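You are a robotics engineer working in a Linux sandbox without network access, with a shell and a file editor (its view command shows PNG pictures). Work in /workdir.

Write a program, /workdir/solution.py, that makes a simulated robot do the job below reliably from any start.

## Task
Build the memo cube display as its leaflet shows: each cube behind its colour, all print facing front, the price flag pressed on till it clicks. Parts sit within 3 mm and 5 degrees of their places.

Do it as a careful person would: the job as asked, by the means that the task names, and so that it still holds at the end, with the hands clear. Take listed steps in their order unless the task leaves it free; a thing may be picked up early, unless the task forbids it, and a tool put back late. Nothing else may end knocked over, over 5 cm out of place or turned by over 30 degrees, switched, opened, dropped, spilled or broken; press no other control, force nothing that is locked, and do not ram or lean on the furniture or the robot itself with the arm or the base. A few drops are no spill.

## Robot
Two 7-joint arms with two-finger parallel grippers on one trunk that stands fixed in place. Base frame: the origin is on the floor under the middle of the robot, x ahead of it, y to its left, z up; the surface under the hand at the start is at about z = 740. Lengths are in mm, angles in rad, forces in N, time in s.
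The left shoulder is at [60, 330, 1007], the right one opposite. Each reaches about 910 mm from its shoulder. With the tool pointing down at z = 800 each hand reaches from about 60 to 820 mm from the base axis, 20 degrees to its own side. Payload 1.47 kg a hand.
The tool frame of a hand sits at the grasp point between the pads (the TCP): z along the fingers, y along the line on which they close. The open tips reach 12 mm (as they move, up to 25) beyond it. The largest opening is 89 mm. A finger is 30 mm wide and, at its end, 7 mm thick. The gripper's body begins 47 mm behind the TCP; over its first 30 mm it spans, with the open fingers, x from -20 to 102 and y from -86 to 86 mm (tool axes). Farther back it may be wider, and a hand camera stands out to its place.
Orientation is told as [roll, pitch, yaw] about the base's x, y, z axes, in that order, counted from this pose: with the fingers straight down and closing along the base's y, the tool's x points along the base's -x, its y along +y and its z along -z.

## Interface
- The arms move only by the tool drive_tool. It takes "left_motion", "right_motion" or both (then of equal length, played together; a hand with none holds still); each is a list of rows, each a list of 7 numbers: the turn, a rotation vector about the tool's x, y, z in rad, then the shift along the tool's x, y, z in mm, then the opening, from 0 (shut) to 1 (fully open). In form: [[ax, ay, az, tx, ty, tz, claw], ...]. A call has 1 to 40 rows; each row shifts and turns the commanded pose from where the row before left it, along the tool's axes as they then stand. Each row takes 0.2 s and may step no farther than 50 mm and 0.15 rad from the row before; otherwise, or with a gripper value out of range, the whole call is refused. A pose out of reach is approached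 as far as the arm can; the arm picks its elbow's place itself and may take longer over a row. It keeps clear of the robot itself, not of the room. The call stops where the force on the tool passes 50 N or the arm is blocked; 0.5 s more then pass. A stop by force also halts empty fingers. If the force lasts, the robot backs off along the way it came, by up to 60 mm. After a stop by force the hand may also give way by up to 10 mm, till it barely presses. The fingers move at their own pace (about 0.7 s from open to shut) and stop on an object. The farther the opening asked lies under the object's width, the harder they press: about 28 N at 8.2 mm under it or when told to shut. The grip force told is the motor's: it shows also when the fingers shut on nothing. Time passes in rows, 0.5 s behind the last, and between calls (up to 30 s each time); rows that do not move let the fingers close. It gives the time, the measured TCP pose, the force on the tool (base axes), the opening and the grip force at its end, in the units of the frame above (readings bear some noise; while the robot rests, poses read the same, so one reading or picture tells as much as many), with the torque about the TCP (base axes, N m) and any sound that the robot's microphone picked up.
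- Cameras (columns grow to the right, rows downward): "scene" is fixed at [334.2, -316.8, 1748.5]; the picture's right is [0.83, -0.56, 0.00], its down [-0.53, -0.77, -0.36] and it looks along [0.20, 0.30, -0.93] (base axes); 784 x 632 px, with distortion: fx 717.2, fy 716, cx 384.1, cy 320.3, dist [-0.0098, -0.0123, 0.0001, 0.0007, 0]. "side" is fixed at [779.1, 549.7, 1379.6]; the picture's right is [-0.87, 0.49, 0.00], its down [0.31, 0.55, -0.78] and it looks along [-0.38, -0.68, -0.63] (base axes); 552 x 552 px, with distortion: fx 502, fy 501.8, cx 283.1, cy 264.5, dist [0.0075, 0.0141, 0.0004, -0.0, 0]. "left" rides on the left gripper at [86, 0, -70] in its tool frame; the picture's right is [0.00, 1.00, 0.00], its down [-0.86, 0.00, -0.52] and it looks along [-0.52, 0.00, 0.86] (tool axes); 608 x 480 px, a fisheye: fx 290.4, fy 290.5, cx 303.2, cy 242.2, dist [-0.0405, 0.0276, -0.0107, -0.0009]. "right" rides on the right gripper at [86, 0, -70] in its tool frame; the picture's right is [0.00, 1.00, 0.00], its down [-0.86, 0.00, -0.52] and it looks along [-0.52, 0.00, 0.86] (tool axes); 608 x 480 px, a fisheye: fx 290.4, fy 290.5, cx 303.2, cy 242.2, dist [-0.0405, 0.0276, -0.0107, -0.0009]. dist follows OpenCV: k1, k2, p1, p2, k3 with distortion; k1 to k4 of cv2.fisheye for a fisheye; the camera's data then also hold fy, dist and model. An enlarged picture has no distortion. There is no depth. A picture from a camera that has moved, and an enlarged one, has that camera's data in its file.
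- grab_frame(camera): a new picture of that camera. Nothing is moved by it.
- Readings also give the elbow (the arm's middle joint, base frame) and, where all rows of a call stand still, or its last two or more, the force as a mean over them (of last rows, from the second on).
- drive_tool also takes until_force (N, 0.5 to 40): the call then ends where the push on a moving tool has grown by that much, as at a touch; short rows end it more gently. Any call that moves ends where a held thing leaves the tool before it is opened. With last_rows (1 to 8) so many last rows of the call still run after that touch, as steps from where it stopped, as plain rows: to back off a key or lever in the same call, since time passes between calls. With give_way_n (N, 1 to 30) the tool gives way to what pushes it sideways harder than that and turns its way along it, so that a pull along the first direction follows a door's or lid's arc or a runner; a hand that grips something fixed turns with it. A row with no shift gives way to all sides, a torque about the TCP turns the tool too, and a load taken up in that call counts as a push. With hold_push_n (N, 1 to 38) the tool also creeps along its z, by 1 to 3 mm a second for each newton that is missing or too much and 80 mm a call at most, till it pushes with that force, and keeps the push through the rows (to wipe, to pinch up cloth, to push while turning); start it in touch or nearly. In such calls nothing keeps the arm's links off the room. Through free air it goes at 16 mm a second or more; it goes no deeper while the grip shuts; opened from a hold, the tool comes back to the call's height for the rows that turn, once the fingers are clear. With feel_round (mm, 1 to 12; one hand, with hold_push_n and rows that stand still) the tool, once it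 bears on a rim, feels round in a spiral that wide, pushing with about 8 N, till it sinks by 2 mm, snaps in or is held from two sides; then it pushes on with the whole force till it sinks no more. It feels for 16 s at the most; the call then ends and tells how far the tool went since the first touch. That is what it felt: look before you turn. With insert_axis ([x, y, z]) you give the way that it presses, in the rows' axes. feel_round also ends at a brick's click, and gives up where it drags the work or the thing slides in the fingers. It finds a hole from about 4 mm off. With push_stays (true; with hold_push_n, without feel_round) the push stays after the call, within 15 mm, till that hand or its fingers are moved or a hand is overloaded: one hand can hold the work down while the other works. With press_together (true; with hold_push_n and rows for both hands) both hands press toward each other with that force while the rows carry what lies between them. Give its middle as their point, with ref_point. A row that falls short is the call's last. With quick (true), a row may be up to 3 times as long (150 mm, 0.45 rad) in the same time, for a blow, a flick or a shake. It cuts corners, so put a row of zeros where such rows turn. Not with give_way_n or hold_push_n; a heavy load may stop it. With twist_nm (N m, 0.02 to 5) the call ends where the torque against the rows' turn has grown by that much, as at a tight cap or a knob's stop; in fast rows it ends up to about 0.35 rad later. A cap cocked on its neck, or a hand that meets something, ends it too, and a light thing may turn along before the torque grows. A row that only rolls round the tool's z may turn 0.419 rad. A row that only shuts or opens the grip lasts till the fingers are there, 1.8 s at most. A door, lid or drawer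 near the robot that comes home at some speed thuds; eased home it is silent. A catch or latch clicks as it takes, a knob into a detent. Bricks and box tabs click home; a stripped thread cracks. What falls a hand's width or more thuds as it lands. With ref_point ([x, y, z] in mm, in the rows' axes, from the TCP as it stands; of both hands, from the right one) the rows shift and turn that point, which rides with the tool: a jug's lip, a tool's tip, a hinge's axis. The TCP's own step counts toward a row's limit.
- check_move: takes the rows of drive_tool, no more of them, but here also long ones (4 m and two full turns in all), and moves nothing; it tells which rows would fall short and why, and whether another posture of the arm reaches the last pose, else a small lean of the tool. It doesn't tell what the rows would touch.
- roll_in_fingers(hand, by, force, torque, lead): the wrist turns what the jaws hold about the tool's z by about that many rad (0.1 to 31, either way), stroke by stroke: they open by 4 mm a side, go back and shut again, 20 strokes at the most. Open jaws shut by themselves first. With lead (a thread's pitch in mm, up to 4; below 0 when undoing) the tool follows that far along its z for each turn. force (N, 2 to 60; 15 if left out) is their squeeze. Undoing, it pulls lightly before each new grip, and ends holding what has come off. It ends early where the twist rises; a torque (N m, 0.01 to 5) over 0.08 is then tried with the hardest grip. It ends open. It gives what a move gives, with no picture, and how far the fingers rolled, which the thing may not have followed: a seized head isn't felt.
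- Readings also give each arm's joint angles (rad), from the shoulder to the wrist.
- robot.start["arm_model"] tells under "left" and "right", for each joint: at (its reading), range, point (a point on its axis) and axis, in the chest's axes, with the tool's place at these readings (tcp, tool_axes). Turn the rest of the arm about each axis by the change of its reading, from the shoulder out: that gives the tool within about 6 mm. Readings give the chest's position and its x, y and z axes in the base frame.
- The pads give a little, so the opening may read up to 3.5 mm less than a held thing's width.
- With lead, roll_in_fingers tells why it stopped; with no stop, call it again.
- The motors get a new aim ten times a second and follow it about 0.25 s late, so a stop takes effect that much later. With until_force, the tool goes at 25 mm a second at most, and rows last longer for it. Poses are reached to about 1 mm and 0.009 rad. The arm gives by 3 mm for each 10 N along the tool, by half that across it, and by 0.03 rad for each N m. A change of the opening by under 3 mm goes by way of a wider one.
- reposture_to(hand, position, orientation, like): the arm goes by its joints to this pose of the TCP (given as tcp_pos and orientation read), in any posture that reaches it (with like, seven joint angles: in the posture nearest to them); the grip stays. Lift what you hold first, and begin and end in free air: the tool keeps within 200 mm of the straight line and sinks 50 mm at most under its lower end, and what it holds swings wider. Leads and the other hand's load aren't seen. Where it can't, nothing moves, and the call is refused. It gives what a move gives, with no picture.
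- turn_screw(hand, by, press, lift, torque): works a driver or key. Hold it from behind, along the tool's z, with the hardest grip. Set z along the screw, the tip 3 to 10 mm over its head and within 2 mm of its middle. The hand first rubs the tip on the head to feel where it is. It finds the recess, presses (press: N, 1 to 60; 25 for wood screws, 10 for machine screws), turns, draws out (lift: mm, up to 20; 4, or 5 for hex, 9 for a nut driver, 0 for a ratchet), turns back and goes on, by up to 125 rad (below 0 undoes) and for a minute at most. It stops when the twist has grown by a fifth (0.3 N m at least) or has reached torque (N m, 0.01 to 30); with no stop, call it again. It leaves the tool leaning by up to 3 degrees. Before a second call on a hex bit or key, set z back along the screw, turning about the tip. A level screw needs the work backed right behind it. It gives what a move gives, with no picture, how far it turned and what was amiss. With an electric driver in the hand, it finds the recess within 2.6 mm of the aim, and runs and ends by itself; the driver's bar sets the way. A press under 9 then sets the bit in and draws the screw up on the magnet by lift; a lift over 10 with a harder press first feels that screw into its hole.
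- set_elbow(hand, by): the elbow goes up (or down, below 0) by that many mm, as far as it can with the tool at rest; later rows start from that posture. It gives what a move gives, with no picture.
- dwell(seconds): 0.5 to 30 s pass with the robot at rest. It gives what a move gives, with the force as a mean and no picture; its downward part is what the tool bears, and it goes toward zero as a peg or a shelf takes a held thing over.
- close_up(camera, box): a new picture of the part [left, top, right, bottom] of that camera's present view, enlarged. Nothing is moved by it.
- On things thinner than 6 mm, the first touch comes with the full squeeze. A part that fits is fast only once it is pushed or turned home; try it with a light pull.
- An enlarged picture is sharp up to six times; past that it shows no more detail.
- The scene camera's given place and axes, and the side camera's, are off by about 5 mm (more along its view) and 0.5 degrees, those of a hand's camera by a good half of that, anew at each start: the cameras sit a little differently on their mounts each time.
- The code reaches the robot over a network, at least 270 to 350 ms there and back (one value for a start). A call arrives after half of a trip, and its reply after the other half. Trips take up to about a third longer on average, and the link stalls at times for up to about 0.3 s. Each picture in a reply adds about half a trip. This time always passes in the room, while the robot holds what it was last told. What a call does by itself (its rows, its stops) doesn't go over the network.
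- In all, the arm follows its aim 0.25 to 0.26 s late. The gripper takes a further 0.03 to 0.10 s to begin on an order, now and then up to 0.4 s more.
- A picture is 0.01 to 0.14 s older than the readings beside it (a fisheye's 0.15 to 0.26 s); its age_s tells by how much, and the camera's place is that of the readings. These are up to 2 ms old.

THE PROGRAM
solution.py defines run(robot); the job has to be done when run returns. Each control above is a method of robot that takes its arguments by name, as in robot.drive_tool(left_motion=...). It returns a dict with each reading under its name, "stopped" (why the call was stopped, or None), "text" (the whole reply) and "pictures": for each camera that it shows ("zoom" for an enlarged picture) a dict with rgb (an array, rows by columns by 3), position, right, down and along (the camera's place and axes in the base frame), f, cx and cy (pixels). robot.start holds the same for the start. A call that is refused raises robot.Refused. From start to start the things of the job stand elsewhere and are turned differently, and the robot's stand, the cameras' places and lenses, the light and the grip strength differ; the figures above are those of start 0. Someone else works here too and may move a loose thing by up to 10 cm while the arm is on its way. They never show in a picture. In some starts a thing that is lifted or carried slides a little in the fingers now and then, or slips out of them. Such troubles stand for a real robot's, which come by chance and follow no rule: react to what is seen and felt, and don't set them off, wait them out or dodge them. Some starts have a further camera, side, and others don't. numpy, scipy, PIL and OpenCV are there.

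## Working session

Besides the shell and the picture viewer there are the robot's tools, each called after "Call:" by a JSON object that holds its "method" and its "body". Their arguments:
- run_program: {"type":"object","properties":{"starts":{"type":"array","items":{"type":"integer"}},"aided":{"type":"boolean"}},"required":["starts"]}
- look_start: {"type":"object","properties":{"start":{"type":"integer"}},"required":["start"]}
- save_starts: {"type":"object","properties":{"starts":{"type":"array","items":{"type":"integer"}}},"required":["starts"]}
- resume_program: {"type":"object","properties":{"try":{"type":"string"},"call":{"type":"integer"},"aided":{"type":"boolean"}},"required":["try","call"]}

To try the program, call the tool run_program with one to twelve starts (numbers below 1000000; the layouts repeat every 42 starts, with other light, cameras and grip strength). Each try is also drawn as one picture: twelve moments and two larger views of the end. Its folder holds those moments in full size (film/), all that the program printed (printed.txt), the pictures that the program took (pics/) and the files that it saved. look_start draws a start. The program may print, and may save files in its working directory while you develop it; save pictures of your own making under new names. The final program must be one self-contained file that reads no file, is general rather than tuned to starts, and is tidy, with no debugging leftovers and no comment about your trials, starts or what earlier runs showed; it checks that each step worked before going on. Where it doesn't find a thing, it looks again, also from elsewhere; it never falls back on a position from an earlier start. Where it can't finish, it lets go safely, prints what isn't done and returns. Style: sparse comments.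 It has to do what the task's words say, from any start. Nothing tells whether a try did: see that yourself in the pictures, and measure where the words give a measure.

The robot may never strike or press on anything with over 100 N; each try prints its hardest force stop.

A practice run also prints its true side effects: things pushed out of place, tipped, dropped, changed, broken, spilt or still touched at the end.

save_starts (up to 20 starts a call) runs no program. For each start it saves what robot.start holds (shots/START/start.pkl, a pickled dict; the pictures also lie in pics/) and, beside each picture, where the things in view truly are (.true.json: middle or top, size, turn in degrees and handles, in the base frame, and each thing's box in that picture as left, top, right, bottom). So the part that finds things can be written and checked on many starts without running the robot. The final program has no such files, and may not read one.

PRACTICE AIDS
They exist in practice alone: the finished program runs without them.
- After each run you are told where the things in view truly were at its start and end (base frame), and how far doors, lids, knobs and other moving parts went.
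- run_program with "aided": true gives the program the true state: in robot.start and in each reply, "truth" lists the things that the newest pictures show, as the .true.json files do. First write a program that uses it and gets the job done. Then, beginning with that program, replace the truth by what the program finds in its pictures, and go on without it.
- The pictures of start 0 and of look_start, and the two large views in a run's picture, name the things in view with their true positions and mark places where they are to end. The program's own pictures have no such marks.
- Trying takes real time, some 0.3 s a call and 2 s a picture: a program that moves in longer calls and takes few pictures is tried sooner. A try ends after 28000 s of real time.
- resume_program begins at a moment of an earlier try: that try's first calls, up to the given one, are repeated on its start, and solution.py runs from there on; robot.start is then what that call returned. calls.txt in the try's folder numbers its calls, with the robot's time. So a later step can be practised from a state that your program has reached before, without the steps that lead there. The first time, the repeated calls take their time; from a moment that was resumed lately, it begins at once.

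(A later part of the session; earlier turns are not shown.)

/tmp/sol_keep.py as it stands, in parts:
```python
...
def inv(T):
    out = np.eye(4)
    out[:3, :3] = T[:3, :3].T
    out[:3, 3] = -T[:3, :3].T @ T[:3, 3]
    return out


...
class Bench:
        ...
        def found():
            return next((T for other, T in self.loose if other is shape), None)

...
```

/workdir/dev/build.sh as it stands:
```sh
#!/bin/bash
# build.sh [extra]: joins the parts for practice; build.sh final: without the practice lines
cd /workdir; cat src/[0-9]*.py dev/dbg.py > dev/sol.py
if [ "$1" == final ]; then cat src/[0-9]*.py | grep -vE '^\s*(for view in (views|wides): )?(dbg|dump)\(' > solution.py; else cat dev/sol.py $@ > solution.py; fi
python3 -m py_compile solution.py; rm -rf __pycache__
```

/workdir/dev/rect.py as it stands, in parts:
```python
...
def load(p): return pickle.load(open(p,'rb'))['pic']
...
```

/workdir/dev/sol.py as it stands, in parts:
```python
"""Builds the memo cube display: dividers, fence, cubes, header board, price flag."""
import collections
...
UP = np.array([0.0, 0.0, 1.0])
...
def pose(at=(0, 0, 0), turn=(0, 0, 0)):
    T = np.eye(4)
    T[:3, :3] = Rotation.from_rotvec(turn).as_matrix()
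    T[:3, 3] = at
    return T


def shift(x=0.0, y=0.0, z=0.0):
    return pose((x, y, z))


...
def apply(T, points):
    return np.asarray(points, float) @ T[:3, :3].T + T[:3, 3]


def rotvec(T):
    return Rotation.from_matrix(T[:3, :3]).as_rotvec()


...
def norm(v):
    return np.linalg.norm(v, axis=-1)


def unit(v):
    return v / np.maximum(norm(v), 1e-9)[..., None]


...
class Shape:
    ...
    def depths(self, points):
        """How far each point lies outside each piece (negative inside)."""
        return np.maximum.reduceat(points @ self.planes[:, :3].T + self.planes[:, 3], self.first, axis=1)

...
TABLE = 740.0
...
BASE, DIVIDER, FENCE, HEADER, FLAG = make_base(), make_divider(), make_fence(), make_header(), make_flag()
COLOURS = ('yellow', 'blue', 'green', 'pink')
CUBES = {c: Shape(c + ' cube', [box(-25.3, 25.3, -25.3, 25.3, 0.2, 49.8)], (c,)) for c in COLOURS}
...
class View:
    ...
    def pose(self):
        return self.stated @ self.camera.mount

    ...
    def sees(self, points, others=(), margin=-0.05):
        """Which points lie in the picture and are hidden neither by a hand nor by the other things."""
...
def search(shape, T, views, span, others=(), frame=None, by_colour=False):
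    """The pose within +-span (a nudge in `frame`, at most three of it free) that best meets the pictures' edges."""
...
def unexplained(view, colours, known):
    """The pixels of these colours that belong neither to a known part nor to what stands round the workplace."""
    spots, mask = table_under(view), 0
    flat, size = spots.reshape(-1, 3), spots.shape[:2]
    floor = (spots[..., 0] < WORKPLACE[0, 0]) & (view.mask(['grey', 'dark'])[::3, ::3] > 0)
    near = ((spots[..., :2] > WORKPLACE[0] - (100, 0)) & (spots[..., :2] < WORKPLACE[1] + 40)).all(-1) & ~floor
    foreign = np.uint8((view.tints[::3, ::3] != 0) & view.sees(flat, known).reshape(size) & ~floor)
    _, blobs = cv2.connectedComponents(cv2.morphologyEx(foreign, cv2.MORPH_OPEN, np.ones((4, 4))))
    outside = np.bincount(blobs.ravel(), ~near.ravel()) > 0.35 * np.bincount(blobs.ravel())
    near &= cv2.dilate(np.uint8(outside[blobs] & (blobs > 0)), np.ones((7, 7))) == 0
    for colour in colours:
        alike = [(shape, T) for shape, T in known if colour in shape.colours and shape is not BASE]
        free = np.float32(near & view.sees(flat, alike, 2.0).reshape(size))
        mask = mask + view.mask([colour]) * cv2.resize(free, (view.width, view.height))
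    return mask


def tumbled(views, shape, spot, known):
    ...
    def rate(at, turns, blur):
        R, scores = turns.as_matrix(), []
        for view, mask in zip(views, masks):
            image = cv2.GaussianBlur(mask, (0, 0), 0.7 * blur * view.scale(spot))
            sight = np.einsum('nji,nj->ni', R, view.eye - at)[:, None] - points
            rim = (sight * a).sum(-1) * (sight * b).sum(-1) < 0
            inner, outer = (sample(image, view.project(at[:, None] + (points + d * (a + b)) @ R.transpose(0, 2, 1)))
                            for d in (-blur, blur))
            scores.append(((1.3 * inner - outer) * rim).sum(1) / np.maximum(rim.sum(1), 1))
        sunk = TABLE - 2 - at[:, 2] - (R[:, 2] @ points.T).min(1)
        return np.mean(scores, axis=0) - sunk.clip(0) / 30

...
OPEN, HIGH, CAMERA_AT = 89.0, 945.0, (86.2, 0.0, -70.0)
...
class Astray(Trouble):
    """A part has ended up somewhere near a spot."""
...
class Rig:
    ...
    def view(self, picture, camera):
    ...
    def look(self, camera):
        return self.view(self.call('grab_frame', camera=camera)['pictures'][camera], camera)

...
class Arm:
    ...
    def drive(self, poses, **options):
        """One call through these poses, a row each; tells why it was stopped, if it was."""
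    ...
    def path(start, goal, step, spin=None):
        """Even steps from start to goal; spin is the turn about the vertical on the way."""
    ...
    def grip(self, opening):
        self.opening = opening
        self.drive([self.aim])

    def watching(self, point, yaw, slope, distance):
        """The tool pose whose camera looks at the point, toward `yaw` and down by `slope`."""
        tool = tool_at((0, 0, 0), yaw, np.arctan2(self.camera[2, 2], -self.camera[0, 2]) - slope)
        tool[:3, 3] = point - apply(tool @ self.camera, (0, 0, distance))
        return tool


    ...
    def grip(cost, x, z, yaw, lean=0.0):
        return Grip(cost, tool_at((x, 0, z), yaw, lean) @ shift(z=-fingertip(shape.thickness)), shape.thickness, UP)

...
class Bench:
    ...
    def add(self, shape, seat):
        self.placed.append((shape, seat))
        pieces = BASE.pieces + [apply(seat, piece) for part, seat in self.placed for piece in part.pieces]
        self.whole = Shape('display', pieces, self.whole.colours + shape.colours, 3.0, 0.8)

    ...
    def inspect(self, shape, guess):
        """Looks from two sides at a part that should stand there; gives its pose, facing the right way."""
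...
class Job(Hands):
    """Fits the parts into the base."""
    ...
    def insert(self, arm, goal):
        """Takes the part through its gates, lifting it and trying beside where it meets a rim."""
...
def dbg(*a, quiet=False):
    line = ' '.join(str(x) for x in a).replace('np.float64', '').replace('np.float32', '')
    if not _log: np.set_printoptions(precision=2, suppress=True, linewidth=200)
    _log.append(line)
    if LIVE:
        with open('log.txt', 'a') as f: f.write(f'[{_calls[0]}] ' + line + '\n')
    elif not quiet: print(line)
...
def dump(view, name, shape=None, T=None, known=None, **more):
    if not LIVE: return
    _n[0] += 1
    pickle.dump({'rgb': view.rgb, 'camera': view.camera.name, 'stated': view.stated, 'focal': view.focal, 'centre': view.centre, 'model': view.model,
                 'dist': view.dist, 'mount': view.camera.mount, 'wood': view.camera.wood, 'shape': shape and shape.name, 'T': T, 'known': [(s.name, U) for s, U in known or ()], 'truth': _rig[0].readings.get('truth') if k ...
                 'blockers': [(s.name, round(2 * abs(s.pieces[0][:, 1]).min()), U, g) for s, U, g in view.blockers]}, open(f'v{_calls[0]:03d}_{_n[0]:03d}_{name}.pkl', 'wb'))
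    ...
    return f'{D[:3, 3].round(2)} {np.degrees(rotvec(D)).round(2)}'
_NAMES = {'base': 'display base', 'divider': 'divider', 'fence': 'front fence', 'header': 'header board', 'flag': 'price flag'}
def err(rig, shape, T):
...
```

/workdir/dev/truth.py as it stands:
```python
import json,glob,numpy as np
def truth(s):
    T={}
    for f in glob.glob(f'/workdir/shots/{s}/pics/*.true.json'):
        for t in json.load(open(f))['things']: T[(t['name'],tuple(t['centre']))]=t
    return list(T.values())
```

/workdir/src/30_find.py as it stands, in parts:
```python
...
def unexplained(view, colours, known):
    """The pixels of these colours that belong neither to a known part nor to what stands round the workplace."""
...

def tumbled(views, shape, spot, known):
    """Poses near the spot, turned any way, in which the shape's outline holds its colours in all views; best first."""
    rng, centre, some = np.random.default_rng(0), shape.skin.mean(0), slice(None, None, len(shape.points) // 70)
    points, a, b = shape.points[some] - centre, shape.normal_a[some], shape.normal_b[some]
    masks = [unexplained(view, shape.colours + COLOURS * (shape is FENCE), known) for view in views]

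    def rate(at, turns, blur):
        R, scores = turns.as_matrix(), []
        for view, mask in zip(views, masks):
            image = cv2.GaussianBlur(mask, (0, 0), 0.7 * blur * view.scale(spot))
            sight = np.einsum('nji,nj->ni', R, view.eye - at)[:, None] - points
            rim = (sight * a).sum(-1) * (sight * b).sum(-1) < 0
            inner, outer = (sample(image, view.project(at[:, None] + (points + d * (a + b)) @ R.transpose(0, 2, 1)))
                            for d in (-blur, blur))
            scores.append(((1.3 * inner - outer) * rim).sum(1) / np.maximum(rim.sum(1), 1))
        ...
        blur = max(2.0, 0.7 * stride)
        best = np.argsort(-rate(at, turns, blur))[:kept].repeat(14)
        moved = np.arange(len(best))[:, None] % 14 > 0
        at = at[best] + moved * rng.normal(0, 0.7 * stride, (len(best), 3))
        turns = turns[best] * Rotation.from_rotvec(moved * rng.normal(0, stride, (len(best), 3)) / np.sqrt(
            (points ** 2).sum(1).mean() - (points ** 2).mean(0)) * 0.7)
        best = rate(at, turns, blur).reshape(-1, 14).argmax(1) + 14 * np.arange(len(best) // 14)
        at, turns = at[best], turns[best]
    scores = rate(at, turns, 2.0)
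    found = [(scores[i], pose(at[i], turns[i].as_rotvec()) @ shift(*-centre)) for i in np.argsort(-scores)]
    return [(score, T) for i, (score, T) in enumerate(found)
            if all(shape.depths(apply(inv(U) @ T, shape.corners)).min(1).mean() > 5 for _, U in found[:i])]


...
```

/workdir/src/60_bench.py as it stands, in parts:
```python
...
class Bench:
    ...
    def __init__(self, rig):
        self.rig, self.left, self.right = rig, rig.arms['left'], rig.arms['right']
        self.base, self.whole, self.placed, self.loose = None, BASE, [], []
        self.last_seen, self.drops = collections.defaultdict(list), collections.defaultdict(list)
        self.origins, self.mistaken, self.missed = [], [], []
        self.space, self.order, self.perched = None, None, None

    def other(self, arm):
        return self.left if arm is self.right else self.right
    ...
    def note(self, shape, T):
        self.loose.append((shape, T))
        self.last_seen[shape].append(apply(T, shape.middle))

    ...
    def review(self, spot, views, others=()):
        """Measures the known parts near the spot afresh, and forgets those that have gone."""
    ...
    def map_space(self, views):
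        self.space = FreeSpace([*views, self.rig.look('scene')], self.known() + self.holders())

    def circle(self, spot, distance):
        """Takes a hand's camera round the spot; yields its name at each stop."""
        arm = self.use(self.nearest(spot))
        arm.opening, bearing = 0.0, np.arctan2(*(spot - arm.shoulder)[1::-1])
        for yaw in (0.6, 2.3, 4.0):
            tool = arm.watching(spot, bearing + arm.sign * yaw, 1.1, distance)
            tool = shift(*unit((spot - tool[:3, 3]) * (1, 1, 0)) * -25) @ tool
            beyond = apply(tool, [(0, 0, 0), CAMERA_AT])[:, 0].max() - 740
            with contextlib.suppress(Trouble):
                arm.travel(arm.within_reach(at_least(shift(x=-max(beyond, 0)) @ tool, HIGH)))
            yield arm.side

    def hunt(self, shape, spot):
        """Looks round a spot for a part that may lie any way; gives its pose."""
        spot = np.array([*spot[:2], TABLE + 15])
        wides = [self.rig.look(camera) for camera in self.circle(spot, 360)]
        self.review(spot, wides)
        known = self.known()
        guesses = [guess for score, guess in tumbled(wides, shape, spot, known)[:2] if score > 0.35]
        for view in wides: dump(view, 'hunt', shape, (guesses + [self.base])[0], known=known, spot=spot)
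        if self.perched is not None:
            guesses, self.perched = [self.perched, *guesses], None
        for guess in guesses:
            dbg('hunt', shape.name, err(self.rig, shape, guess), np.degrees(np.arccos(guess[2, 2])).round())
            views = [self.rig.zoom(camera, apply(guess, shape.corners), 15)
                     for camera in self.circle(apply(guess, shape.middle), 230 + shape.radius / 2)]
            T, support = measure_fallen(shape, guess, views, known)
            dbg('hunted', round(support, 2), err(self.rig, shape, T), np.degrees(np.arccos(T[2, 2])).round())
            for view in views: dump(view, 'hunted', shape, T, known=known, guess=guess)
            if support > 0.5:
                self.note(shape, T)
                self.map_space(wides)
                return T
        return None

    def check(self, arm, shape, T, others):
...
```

View /workdir/out/a.png

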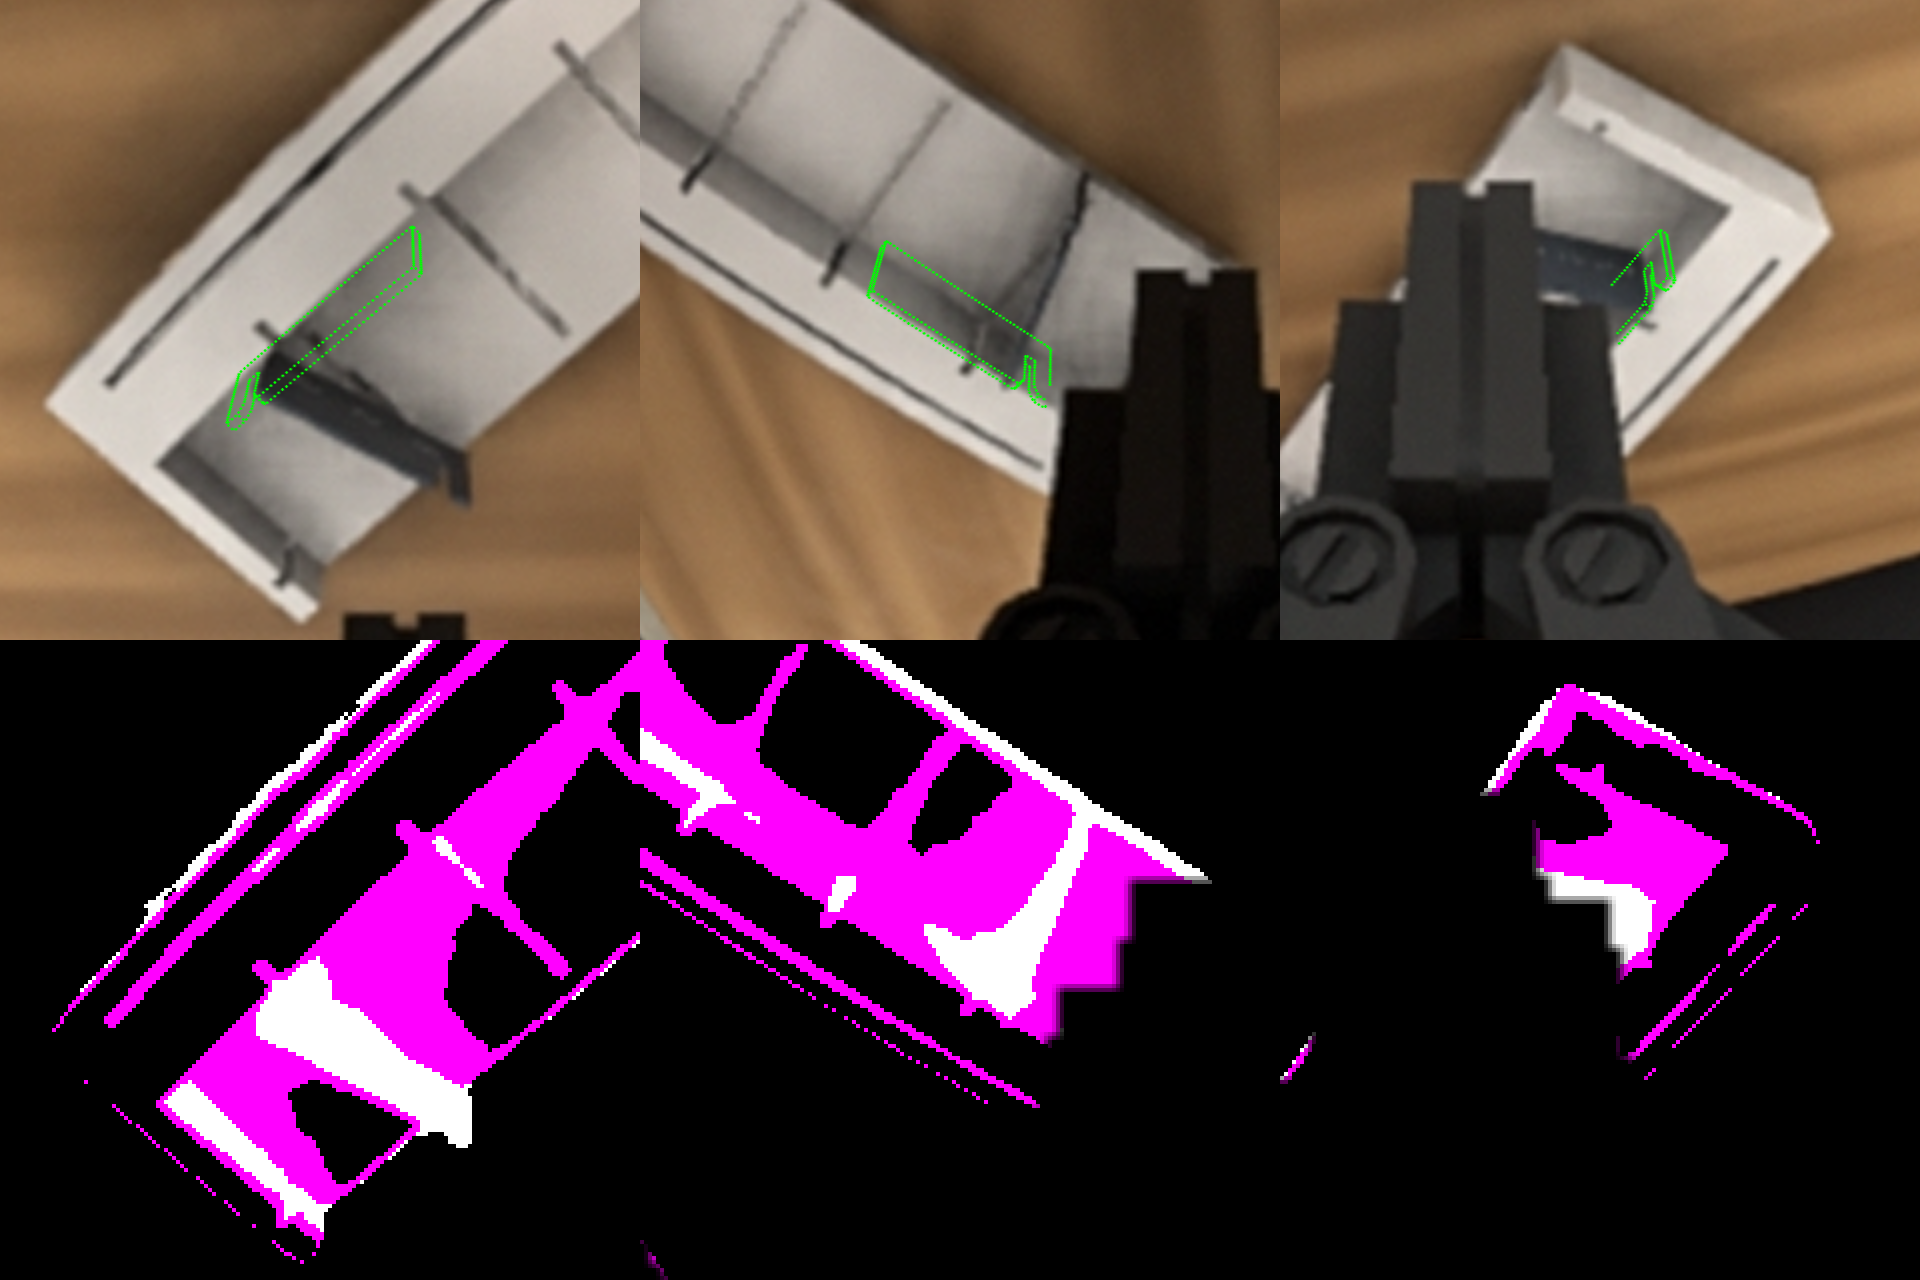

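```bash
cd /workdir && python3 - <<'E'
import glob,re,pickle,numpy as np,sys
sys.path.insert(0,'dev')
from sol import *
n=0
for f in sorted(glob.glob('runs/0[23]*/log.txt')):
    L=open(f).read().split('\n')
    for i,l in enumerate(L):
        if 'LOST' in l:
            call=int(l[1:l.index(']')]); name=l.split('LOST ')[1].split(' [')[0]
            hs=[h for h in sorted(glob.glob(f[:-7]+'v*_hunt.pkl')) if int(h.split('/v')[1][:3])>call]
            where=''
            if hs:
                d=pickle.load(open(hs[0],'rb'))
                if d.get('truth') and d.get('known'):
                    base=d['known'][0][1]; nm={'divider': 'divider', 'fence': 'front fence', 'header': 'header board', 'flag': 'price flag'}.get(name,'memo cube')
                    ts=[t for t in d['truth'] if t['name']==nm]
                    if ts:
                        t=min(ts,key=lambda t:norm(np.array(t['centre'])[:2]-d['spot'][:2])-50*(t['tilt']>5))
                        where=f"inbase {apply(inv(base),t['centre']).round()} tilt {t['tilt']} off spot {norm(np.array(t['centre'])[:2]-d['spot'][:2]):.0f}"
            print(f.split('/')[1],call,name,where); n+=1
print(n)
E
ls runs/*/v*_hunt.pkl | wc -l; ls runs/*/v*_hunt.pkl | cut -d/ -f2 | cut -c1-3 | uniq -c | tr '\n' ' '; df -h /workdir | tail -1; nproc
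```

```text
020_start18 212 yellow cube 
020_start6 350 header 
021_start27 457 fence inbase [ 165. -216.    3.] tilt 90 off spot 77
021_start27 488 fence inbase [-152.  165.    1.] tilt 90 off spot 251
022_start2 287 fence inbase [  14. -148.    7.] tilt 90 off spot 117
022_start2 426 blue cube inbase [-235.  195.   25.] tilt 0 off spot 76
022_start2 455 blue cube inbase [-236.  198.   25.] tilt 0 off spot 86
022_start27 235 fence inbase [  39. -121.    1.] tilt 90 off spot 115
022_start27 332 blue cube inbase [-138. -178.   24.] tilt 0 off spot 1
022_start27 389 blue cube inbase [-60. -83.  24.] tilt 0 off spot 22
022_start33 265 fence inbase [-43.  66.  39.] tilt 4 off spot 134
022_start35 132 divider inbase [-56. -12.  24.] tilt 0 off spot 38
022_start35 545 header inbase [-225.    1.    1.] tilt 90 off spot 242
024_start64 60 divider inbase [-42. -60.  10.] tilt 84 off spot 19
024_start79 61 divider inbase [-59.  92.   1.] tilt 90 off spot 48
024_start85 133 divider inbase [ 163. -176.   22.] tilt 4 off spot 2
024_start85 269 blue cube inbase [243.  46.  25.] tilt 0 off spot 46
024_start86 68 divider inbase [-56. -11.  24.] tilt 0 off spot 7
024_start86 320 pink cube inbase [-83.  -9.  36.] tilt 0 off spot 25
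026_start150 81 divider inbase [-61.  -8.  37.] tilt 35 off spot 29
026_start150 332 yellow cube inbase [128. 297.  25.] tilt 0 off spot 84
026_start150 361 yellow cube inbase [-31. 165.  25.] tilt 0 off spot 42
027_start136 67 divider inbase [-100.  253.   17.] tilt 90 off spot 106
027_start136 97 divider inbase [-135.  224.    1.] tilt 90 off spot 191
027_start136 130 divider inbase [-58.  98.   1.] tilt 90 off spot 164
027_start137 98 divider inbase [151.  36.  14.] tilt 83 off spot 35
027_start137 365 pink cube inbase [ 28. -10.  36.] tilt 0 off spot 73
027_start139 227 yellow cube inbase [162. 148.  25.] tilt 0 off spot 39
027_start139 287 blue cube inbase [269. 124.  25.] tilt 0 off spot 1
028_start151 295 blue cube inbase [ -82. -299.   25.] tilt 0 off spot 72
028_start156 58 divider inbase [-182.   45.   22.] tilt 5 off spot 2
028_start156 301 green cube inbase [  29. -152.   25.] tilt 0 off spot 8
028_start158 440 flag inbase [-145.  256.   23.] tilt 78 off spot 102
029_start166 488 pink cube inbase [-82. 118.  26.] tilt 0 off spot 3
029_start171 135 divider inbase [ 57. 205.  22.] tilt 4 off spot 4
029_start171 374 pink cube inbase [-67. 128.  26.] tilt 0 off spot 27
029_start172 365 pink cube inbase [  28. -164.   26.] tilt 0 off spot 37
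030_start166 140 divider inbase [ 184. -102.   11.] tilt 90 off spot 69
030_start166 168 divider inbase [ 52. -71.   9.] tilt 82 off spot 55
030_start175 284 green cube inbase [  -8. -126.   25.] tilt 0 off spot 33
030_start180 338 green cube inbase [-51. 153.  25.] tilt 0 off spot 53
032_start193 344 pink cube inbase [  83. -168.   25.] tilt 0 off spot 4
032_start194 98 divider inbase [-147.  -98.    1.] tilt 90 off spot 63
43
795
    189 021     438 022      24 024      51 026      24 027      33 028      12 029      12 030       6 032       6 034 /dev/vda        252G   30G   52G  37% /
2
```

```bash
cd /workdir/dev && cat > t26.py <<'E'
# index of recorded hunts: where the part truly lay, and whether the guesses held it
from dv import *
import collections
SH={s.name:s for s in (BASE,DIVIDER,FENCE,HEADER,FLAG,*CUBES.values())}
NM={'divider': 'divider', 'fence': 'front fence', 'header': 'header board', 'flag': 'price flag'}
def groups(pattern):
    G=collections.defaultdict(list)
    for f in sorted(glob.glob(f'/workdir/runs/{pattern}/v*_hunt.pkl')): G[f.rsplit('_',2)[0]].append(f)
    return G
def target(d):
    """true centres of parts of this kind that aren't known"""
    shape=SH[d['shape']]; known=[(SH[n],T) for n,T in d['known']]
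    ts=[t for t in d.get('truth') or () if t['name']==NM.get(shape.name,'memo cube')]
    ts=[t for t in ts if all(norm(apply(T,s.middle)-t['centre'])>9 for s,T in known if s is not BASE)]
    ts=[t for t in ts if norm(np.array(t['centre'])[:2]-d['spot'][:2])<230]
    return sorted(ts,key=lambda t:norm(np.array(t['centre'])[:2]-d['spot'][:2]))
if __name__=='__main__':
    out=[]
    for k,fs in groups(sys.argv[1]).items():
        d=pickle.load(open(fs[0],'rb'))
        if 'spot' not in d or not d.get('truth') or not d['known']: continue
        ts=target(d)
        if not ts: continue
        t=ts[0]; rel=apply(inv(d['known'][0][1]),t['centre'])
        near=abs(rel[0])<140 and abs(rel[1])<75
        e=min(norm(apply(d['T'],SH[d['shape']].middle)-t['centre']) for t in ts)
        out.append((k,d['shape'],near))
        if near or e>12: print(k[14:],d['shape'],rel.round(),t['tilt'],'NEAR' if near else '', 'e',round(e))
    pickle.dump(out,open('/workdir/out/hunts.pkl','wb')); print(len(out),collections.Counter((s.split()[-1],n) for _,s,n in out))
E
python3 t26.py '0[23]*'
```

```text
021_start0/v069 divider [-59. -22.  12.] 90 NEAR e 298
021_start0/v1041 blue cube [ 25. -14.  58.] 47 NEAR e 2
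021_start0/v835 divider [-62. -82.  30.] 5  e 193
021_start0/v853 divider [-62. -82.  30.] 5  e 193
021_start27/v300 fence [-347.   92.  201.] 16  e 337
021_start27/v350 fence [-59. 269.   1.] 90  e 442
021_start27/v525 blue cube [-29. -36.  67.] 0 NEAR e 1
021_start28/v471 flag [-145.  -41.    7.] 100  e 31
021_start28/v595 flag [-145.  -41.    7.] 100  e 32
021_start28/v658 flag [-145.  -41.    7.] 100  e 32
021_start3/v106 divider [40. 69. 35.] 90 NEAR e 2
021_start3/v163 divider [40. 69. 35.] 90 NEAR e 1
021_start3/v181 divider [40. 69. 35.] 90 NEAR e 2
021_start3/v198 divider [40. 69. 35.] 90 NEAR e 0
021_start3/v215 divider [40. 69. 35.] 90 NEAR e 2
021_start3/v420 blue cube [-177.  292.   25.] 90  e 15
021_start3/v583 flag [-180.  291.    7.] 100  e 38
022_start0/v069 divider [-88. -28.  12.] 90 NEAR e 1
022_start0/v087 divider [-62. -55.  11.] 90 NEAR e 2
022_start0/v105 divider [-62. -55.  11.] 90 NEAR e 2
022_start0/v1062 flag [-234. -166.    5.] 100  e 31
022_start0/v1083 flag [-340. -200.    5.] 100  e 33
022_start0/v1194 flag [-105.  -33.   67.] 0 NEAR e 2
022_start0/v587 divider [-63. -80.   7.] 90  e 272
022_start0/v871 blue cube [181. -91.  25.] 0  e 27
022_start1/v211 fence [ -3. -18.  42.] 90 NEAR e 23
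022_start2/v269 fence [-10. -37.  42.] 90 NEAR e 2
022_start2/v298 fence [  14. -148.    7.] 90  e 175
022_start2/v316 fence [  14. -148.    7.] 90  e 210
022_start2/v377 fence [  14. -150.    7.] 90  e 179
022_start2/v616 flag [29. 68. 32.] 0 NEAR e 2
022_start2/v643 flag [ 11. 119.   7.] 100  e 29
022_start2/v661 flag [ 11. 119.   7.] 100  e 32
022_start2/v679 flag [ 11. 119.   7.] 100  e 29
022_start2/v697 flag [ 21. 117.   7.] 100  e 23
022_start2/v703 flag [ 21. 117.   7.] 100  e 29
022_start2/v730 flag [ 28. 118.   7.] 100  e 32
022_start2/v754 flag [ 35. 119.   7.] 100  e 25
022_start2/v773 flag [ 36. 121.   7.] 100  e 31
022_start2/v791 flag [ 33. 119.   7.] 100  e 30
022_start2/v810 flag [ 65. 120.   7.] 100  e 31
022_start2/v817 flag [ 65. 120.   7.] 100  e 29
022_start2/v835 flag [ 65. 120.   7.] 100  e 31
022_start2/v854 flag [ 62. 119.   7.] 100  e 31
022_start2/v876 flag [ 60. 117.   7.] 100  e 30
022_start2/v895 flag [ 63. 117.   7.] 100  e 24
022_start2/v902 flag [ 63. 117.   7.] 100  e 30
022_start2/v921 flag [ 62. 116.   7.] 100  e 32
022_start2/v940 flag [ 66. 117.   7.] 100  e 27
022_start2/v947 flag [ 66. 117.   7.] 100  e 31
022_start2/v966 flag [ 64. 117.   7.] 100  e 32
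022_start2/v985 flag [ 64. 116.   7.] 100  e 31
022_start3/v340 blue cube [-26. -11.  46.] 36 NEAR e 2
022_start30/v107 divider [ -7. -19.  12.] 90 NEAR e 2
022_start30/v125 divider [ -7. -67.   9.] 90 NEAR e 3
022_start33/v149 divider [ 87. -20.  27.] 78 NEAR e 3
022_start33/v172 divider [ 87. -20.  27.] 78 NEAR e 4
022_start33/v196 divider [ 87. -20.  27.] 78 NEAR e 3
022_start33/v276 fence [-43.  66.  39.] 4 NEAR e 42
022_start33/v387 blue cube [-1. 49. 46.] 39 NEAR e 10
022_start35/v446 blue cube [165. 220. 235.] 4  e 176
022_start35/v466 blue cube [166. 222. 237.] 4  e 175
022_start35/v511 header [43. 52. 47.] 86 NEAR e 3
022_start39/v236 fence [ 36. -34.  28.] 76 NEAR e 3
022_start41/v070 divider [ 66. -73.   1.] 90 NEAR e 1
024_start64/v070 divider [-42. -60.  10.] 84 NEAR e 3
024_start64/v088 divider [-42. -63.  10.] 84 NEAR e 2
024_start86/v079 divider [-56. -11.  24.] 0 NEAR e 5
026_start130/v214 fence [  0. -38.  41.] 0 NEAR e 75
026_start130/v386 fence [  0. -38.  41.] 0 NEAR e 9
026_start130/v404 fence [  0. -38.  41.] 0 NEAR e 13
026_start150/v093 divider [-61.  -8.  37.] 35 NEAR e 3
026_start150/v113 divider [-74. -21.  12.] 90 NEAR e 1
028_start151/v304 blue cube [ -82. -299.   25.] 0  e 310
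028_start157/v257 fence [ 298. -277.   18.] 0  e 23
028_start157/v302 fence [ 298. -277.   18.] 0  e 41
028_start157/v328 fence [ 298. -277.   18.] 0  e 31
028_start157/v354 fence [ 298. -277.   18.] 0  e 41
028_start158/v467 flag [-170.  256.    8.] 100  e 32
028_start158/v485 flag [-184.  210.    8.] 100  e 32
030_start166/v177 divider [ 52. -71.   9.] 82 NEAR e 3
032_start194/v109 divider [-147.  -98.    1.] 90  e 13
034_start193/v047 divider [-58. -21.  27.] 0 NEAR e 34
034_start193/v118 divider [-58. -22.  27.] 0 NEAR e 36
237 Counter({('flag', np.False_): 65, ('divider', np.False_): 52, ('cube', np.False_): 33, ('fence', np.False_): 28, ('divider', np.True_): 23, ('header', np.False_): 22, ('fence', np.True_): 7, ('cube', np.True_): 4, ('flag', np.True_): 2, ('header', np.True_): 1})
```

```bash
cd /workdir/dev && cat > t27.py <<'E'
# compares variants of the search for a fallen part on the recorded hunts
from t26 import *
import sol, inspect
def variant(grey, pen):
    s=inspect.getsource(sol.unexplained).replace("""        mask = mask + view.mask([colour])""", f"""        if colour in BASE.colours:
            free *= np.where(view.sees(flat, known[:1]).reshape(size), 1, {grey})
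        mask = mask + view.mask([colour])""")
    t=inspect.getsource(sol.tumbled)
    if pen:
        t=t.replace("        return np.mean(scores, axis=0) - sunk.clip(0) / 30", f"""        local = apply(inv(known[0][1]), at[:, None] + points[::4] @ R.transpose(0, 2, 1))
        near = ((local > BASE.low) & (local < BASE.high)).all(-1)
        deep = np.zeros(near.shape)
        deep[near] = -BASE.depths(local[near]).min(1)
        return np.mean(scores, axis=0) - np.maximum(sunk, {pen} * (deep.max(1) - 2)).clip(0) / 30""")
    g=dict(vars(sol)); exec(s,g); exec(t,g); return g['tumbled']
V={k:variant(*k) for k in eval(sys.argv[2])}
H=[h for h in pickle.load(open('/workdir/out/hunts.pkl','rb')) if eval(sys.argv[1],{'name':h[1],'near':h[2]})]
G=groups('0[23]*'); tot=collections.Counter(); T0=collections.Counter()
for k,name,near in H:
    fs=G[k]; d=pickle.load(open(fs[0],'rb')); views=[ld(f) for f in fs]; shape=SH[name]
    known=[(SH[n],T) for n,T in d['known']]; ts=target(d); row=[]
    for key,f in V.items():
        t0=time.time(); found=f(views,shape,d['spot'],known)[:2]; T0[key]+=time.time()-t0
        es=[min(norm(apply(T,shape.middle)-t['centre']) for t in ts) for s,T in found if s>0.35] or [999]
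        row.append(f"{es[0]:4.0f}/{min(es):4.0f} {found[0][0]:.2f}"); tot[key]+=min(es)<7
    print(f'{k[14:]:20s}{name[:7]:8s}',' | '.join(row),flush=True)
print(len(H),tot,T0)
E
timeout 570 python3 t27.py "near and name in ('divider','fence')" "[(1,0),(0.4,0),(0,0),(0.4,1)]"
```

```text
021_start0/v069     divider     1/   1 0.72 |    2/   2 0.55 |    5/   2 0.47 |    2/   2 0.55
021_start3/v106     divider     1/   1 0.61 |    1/   1 0.61 |    1/   1 0.61 |    2/   2 0.61
021_start3/v163     divider     2/   2 0.61 |    1/   1 0.62 |    1/   1 0.61 |    2/   2 0.61
021_start3/v181     divider     1/   1 0.60 |    3/   3 0.61 |    1/   1 0.62 |    1/   1 0.62
021_start3/v198     divider     2/   2 0.63 |    2/   2 0.64 |    2/   2 0.65 |    1/   1 0.64
021_start3/v215     divider     2/   2 0.63 |    2/   2 0.64 |    2/   2 0.64 |    1/   1 0.64
022_start0/v069     divider     1/   1 0.63 |    2/   2 0.62 |    2/   2 0.66 |    1/   1 0.62
022_start0/v087     divider     2/   2 0.61 |    2/   2 0.42 |  283/  33 0.48 |  261/   2 0.44
022_start0/v105     divider     2/   2 0.92 |    1/   1 0.91 |    2/   2 0.93 |    3/   3 0.92
022_start1/v211     fence      60/  24 0.57 |    9/   7 0.55 |    8/   1 0.64 |    9/   9 0.55
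022_start2/v269     fence       3/   3 0.63 |    3/   3 0.48 |   74/  25 0.42 |    2/   2 0.49
022_start30/v107    divider     2/   2 0.68 |    2/   2 0.64 |    2/   2 0.65 |    1/   1 0.64
022_start30/v125    divider     2/   2 0.68 |    3/   3 0.62 |    2/   2 0.59 |    1/   1 0.62
022_start33/v149    divider     3/   3 0.61 |  101/  86 0.43 |  109/  84 0.44 |   84/  84 0.45
022_start33/v172    divider     4/   4 0.62 |   85/  85 0.52 |  109/  87 0.53 |   88/  88 0.52
022_start33/v196    divider     3/   3 0.61 |    3/   3 0.41 |  194/ 167 0.40 |    3/   3 0.40
022_start33/v276    fence       1/   1 0.51 |    1/   1 0.50 |    4/   4 0.48 |    3/   3 0.47
022_start39/v236    fence       1/   1 0.63 |    3/   3 0.49 |    2/   2 0.40 |    4/   4 0.49
022_start41/v070    divider     1/   1 0.83 |    1/   1 0.82 |    2/   2 0.82 |    2/   2 0.82
024_start64/v070    divider     4/   4 0.87 |    2/   2 0.73 |    3/   3 0.64 |    2/   2 0.73
024_start64/v088    divider     2/   2 0.83 |    1/   1 0.75 |    2/   2 0.70 |    1/   1 0.74
024_start86/v079    divider     5/   5 0.48 |  999/ 999 0.35 |  999/ 999 0.34 |   32/  32 0.35
026_start130/v214   fence      75/  43 0.44 |   21/  21 0.41 |    1/   1 0.47 |   35/   4 0.45
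026_start130/v386   fence       9/   6 0.48 |    2/   2 0.50 |   11/   8 0.53 |    1/   1 0.49
026_start130/v404   fence      13/  13 0.46 |   13/  13 0.51 |   13/  13 0.56 |   14/  14 0.51
026_start150/v093   divider     3/   3 0.76 |    2/   2 0.40 |  999/ 999 0.25 |    4/   3 0.40
026_start150/v113   divider     1/   1 0.90 |    2/   2 0.64 |    4/   4 0.52 |    2/   2 0.64
030_start166/v177   divider     3/   3 0.87 |    3/   3 0.85 |    3/   3 0.85 |    3/   3 0.85
034_start193/v047   divider    34/  28 0.54 |    3/   3 0.58 |    2/   2 0.73 |    2/   2 0.58
034_start193/v118   divider    36/  28 0.54 |    4/   4 0.62 |    4/   4 0.77 |    3/   3 0.62
30 Counter({(1, 0): np.int64(25), (0.4, 0): np.int64(25), (0.4, 1): np.int64(25), (0, 0): np.int64(21)}) Counter({(0.4, 1): 101.77003765106201, (1, 0): 95.56647276878357, (0.4, 0): 94.15797328948975, (0, 0): 93.25165128707886})
```

```bash
cd /workdir && python3 - <<'E'
def sub(path, a, b):
    s = open(path).read()
    assert s.count(a) == 1, (path, a, s.count(a))
    open(path, 'w').write(s.replace(a, b))
f='src/30_find.py'
sub(f, '''def tumbled(views, shape, spot, known):
    """Poses near the spot, turned any way, in which the shape's outline holds its colours in all views; best first."""
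''', '''def outline_fits(views, masks, shape, spot):
    """Poses near the spot, turned any way, in which the shape's outline holds the mask of each view: (score, pose)."""
''')
sub(f, '''    masks = [unexplained(view, shape.colours + COLOURS * (shape is FENCE), known) for view in views]

''', '''
''')
sub(f, '''    scores = rate(at, turns, 2.0)
    found = [(scores[i], pose(at[i], turns[i].as_rotvec()) @ shift(*-centre)) for i in np.argsort(-scores)]
    return [(score, T) for i, (score, T) in enumerate(found)
''', '''    return [(score, pose(at[i], turns[i].as_rotvec()) @ shift(*-centre)) for i, score in enumerate(rate(at, turns, 2.0))]


def tumbled(views, shape, spot, known):
    """How a fallen part may lie, best first. Grey is a dark plate's sheen, but also the shade in the base."""
    found = []
    for colours in {shape.colours, shape.colours[:1]}:
        masks = [unexplained(view, colours + COLOURS * (shape is FENCE), known) for view in views]
        found += outline_fits(views, masks, shape, spot)
    found.sort(key=lambda f: -f[0])
    return [(score, T) for i, (score, T) in enumerate(found)
''')
f='src/60_bench.py'
sub(f, '''    def circle(self, spot, distance):
        """Takes a hand's camera round the spot; yields its name at each stop."""
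''', '''    def circle(self, spot, distance, yaws):
        """Takes a hand's camera round the spot, aimed over it to see past the fingers; yields its name at each stop."""
''')
sub(f, '''        for yaw in (0.6, 2.3, 4.0):
            tool = arm.watching(spot, bearing + arm.sign * yaw, 1.1, distance)
            tool = shift(*unit((spot - tool[:3, 3]) * (1, 1, 0)) * -25) @ tool
''', '''        for yaw in yaws:
            tool = arm.watching(spot + 80 * UP, bearing + arm.sign * yaw, 0.95, distance)
''')
sub(f, '''        spot = np.array([*spot[:2], TABLE + 15])
        wides = [self.rig.look(camera) for camera in self.circle(spot, 360)]
        self.review(spot, wides)
        known = self.known()
        guesses = [guess for score, guess in tumbled(wides, shape, spot, known)[:2] if score > 0.35]
''', '''        spot, yaws = np.array([*spot[:2], TABLE + 15]), next(self.rounds)
        wides = [self.rig.look(camera) for camera in self.circle(spot, 290, yaws)]
        self.review(spot, wides)
        known, found, best = self.known(), None, 0.5
        guesses = [guess for score, guess in tumbled(wides, shape, spot, known)[:3] if score > 0.35]
''')
sub(f, "230 + shape.radius / 2)]", "175 + shape.radius / 2, yaws)]")
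sub(f, '''            if support > 0.5:
                self.note(shape, T)
                self.map_space(wides)
                return T
        return None
''', '''            if support > best:
                found, best = T, support
            if best > 0.65:
                break
        if found is not None:
            self.note(shape, found)
            self.map_space(wides)
        return found
''')
sub(f, '''        self.space, self.order, self.perched = None, None, None
''', '''        self.space, self.order, self.perched = None, None, None
        self.rounds = itertools.cycle([(0.6, 2.3, 4.0), (0.2, 1.7, 3.4)])
''')
E
dev/build.sh; grep -h "\] hunted" runs/02[4-9]_*/log.txt runs/03*/log.txt | python3 -c "
import sys,re,numpy as np
g=[];b=[]
for l in sys.stdin:
    m=re.search(r'hunted (\S+) err \[(.*?)\]',l)
    if m:
        e=np.linalg.norm(np.array(m.group(2).split(','),float)); (g if e<4 else b).append((float(m.group(1)),round(e)))
print(sorted(x for x,_ in g)); print(sorted(b))"
```

```text
[0.62, 0.65, 0.73, 0.74, 0.74, 0.74, 0.74, 0.75, 0.75, 0.76, 0.76, 0.79, 0.79, 0.79, 0.79, 0.8, 0.8, 0.8, 0.8, 0.83, 0.83, 0.84, 0.85, 0.87, 0.87, 0.87, 0.87, 0.91, 0.91, 0.92, 0.92, 0.93, 0.93, 0.95, 0.96, 0.96]
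[(0.06, 416), (0.09, 80), (0.1, 73), (0.17, 74), (0.23, 387), (0.25, 67), (0.25, 401), (0.26, 39), (0.26, 401), (0.27, 409), (0.29, 48), (0.31, 28), (0.31, 28), (0.31, 395), (0.32, 23), (0.32, 42), (0.34, 28), (0.35, 427), (0.38, 6), (0.39, 7), (0.42, 13), (0.47, 42), (0.47, 93), (0.48, 9), (0.52, 33), (0.55, 36), (0.58, 36), (0.73, 31), (0.78, 24)]
```

```bash
cd /workdir/dev && cat > t28.py <<'E'
# the search for a fallen part, as it stands, on the recorded hunts
from t26 import *
H=[h for h in pickle.load(open('/workdir/out/hunts.pkl','rb')) if eval(sys.argv[1],{'name':h[1],'near':h[2]})]
G=groups('0[23]*'); tot=collections.Counter()
for k,name,near in H:
    fs=G[k]; d=pickle.load(open(fs[0],'rb')); views=[ld(f) for f in fs]; shape=SH[name]
    known=[(SH[n],T) for n,T in d['known']]; ts=target(d)
    found=tumbled(views,shape,d['spot'],known)[:3]
    es=[(round(min(norm(apply(T,shape.middle)-t['centre']) for t in ts)),round(float(s),2)) for s,T in found if s>0.35] or [(999,0)]
    tot['first']+=es[0][0]<7; tot['any']+=min(es)[0]<7
    if es[0][0]>=7: print(f'{k[14:]:20s}{name[:7]:8s}',es,flush=True)
print(len(H),tot)
E
timeout 570 python3 t28.py "near and name in ('divider','fence')"
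```

```text
022_start1/v211     fence    [(7, 0.64), (5, 0.64), (14, 0.63)]
30 Counter({'any': 30, 'first': 29})
```

```bash
cd /workdir && cat > dev/drop2.py <<'E'


# ---- development only: lets parts go over the display, to practise picking them up again
CHANCE = globals().get('CHANCE', {'divider': 0.55, 'fence': 0.5, 'cube': 0.2, 'header': 0.35, 'flag': 0.4})
_done = set()
_carry = Job.carry
def _dropping(self, arm, goal):
    kind, key = arm.load.name.split()[-1], len(self.placed)
    rng = np.random.default_rng()
    if key in _done or norm(goal[:2, 3] - self.base[:2, 3]) > 110:
        return _carry(self, arm, goal)
    _done.add(key)
    if rng.random() > CHANCE[kind]:
        return _carry(self, arm, goal)
    follow = arm.follow
    def short(poses, **k):
        del arm.follow
        n = max(1, len(poses) - int(rng.integers(1, 7)))
        first = max(0, n - 30)
        if first:
            arm.drive(poses[:first])
        rows, last = [], arm.aim
        for i, T in enumerate(poses[first:n + 2], first):
            step, last = inv(last) @ T, T
            rows.append([float(v) for v in (*rotvec(step), *step[:3, 3], (arm.opening if i < n else arm.span + 9) / OPEN)])
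        start, name, arm.load = arm.aim, arm.load.name, None
        arm.rig.call('drive_tool', **{f'{arm.side}_motion': rows})
        arm.aim, back = last, (start - arm.pose)[:3, 3]
        arm.grip(arm.span + 12)
        dbg('DROPPED', name, n, len(poses), arm.pose[:3, 3].round())
        raise Astray(f'the {name} was let go', arm.pose[:3, 3] + unit(back) * min(norm(back), 60))
    arm.follow = short
    return _carry(self, arm, goal)
Job.carry = _dropping
E
dev/build.sh dev/drop2.py
```

```text
(no output)
```

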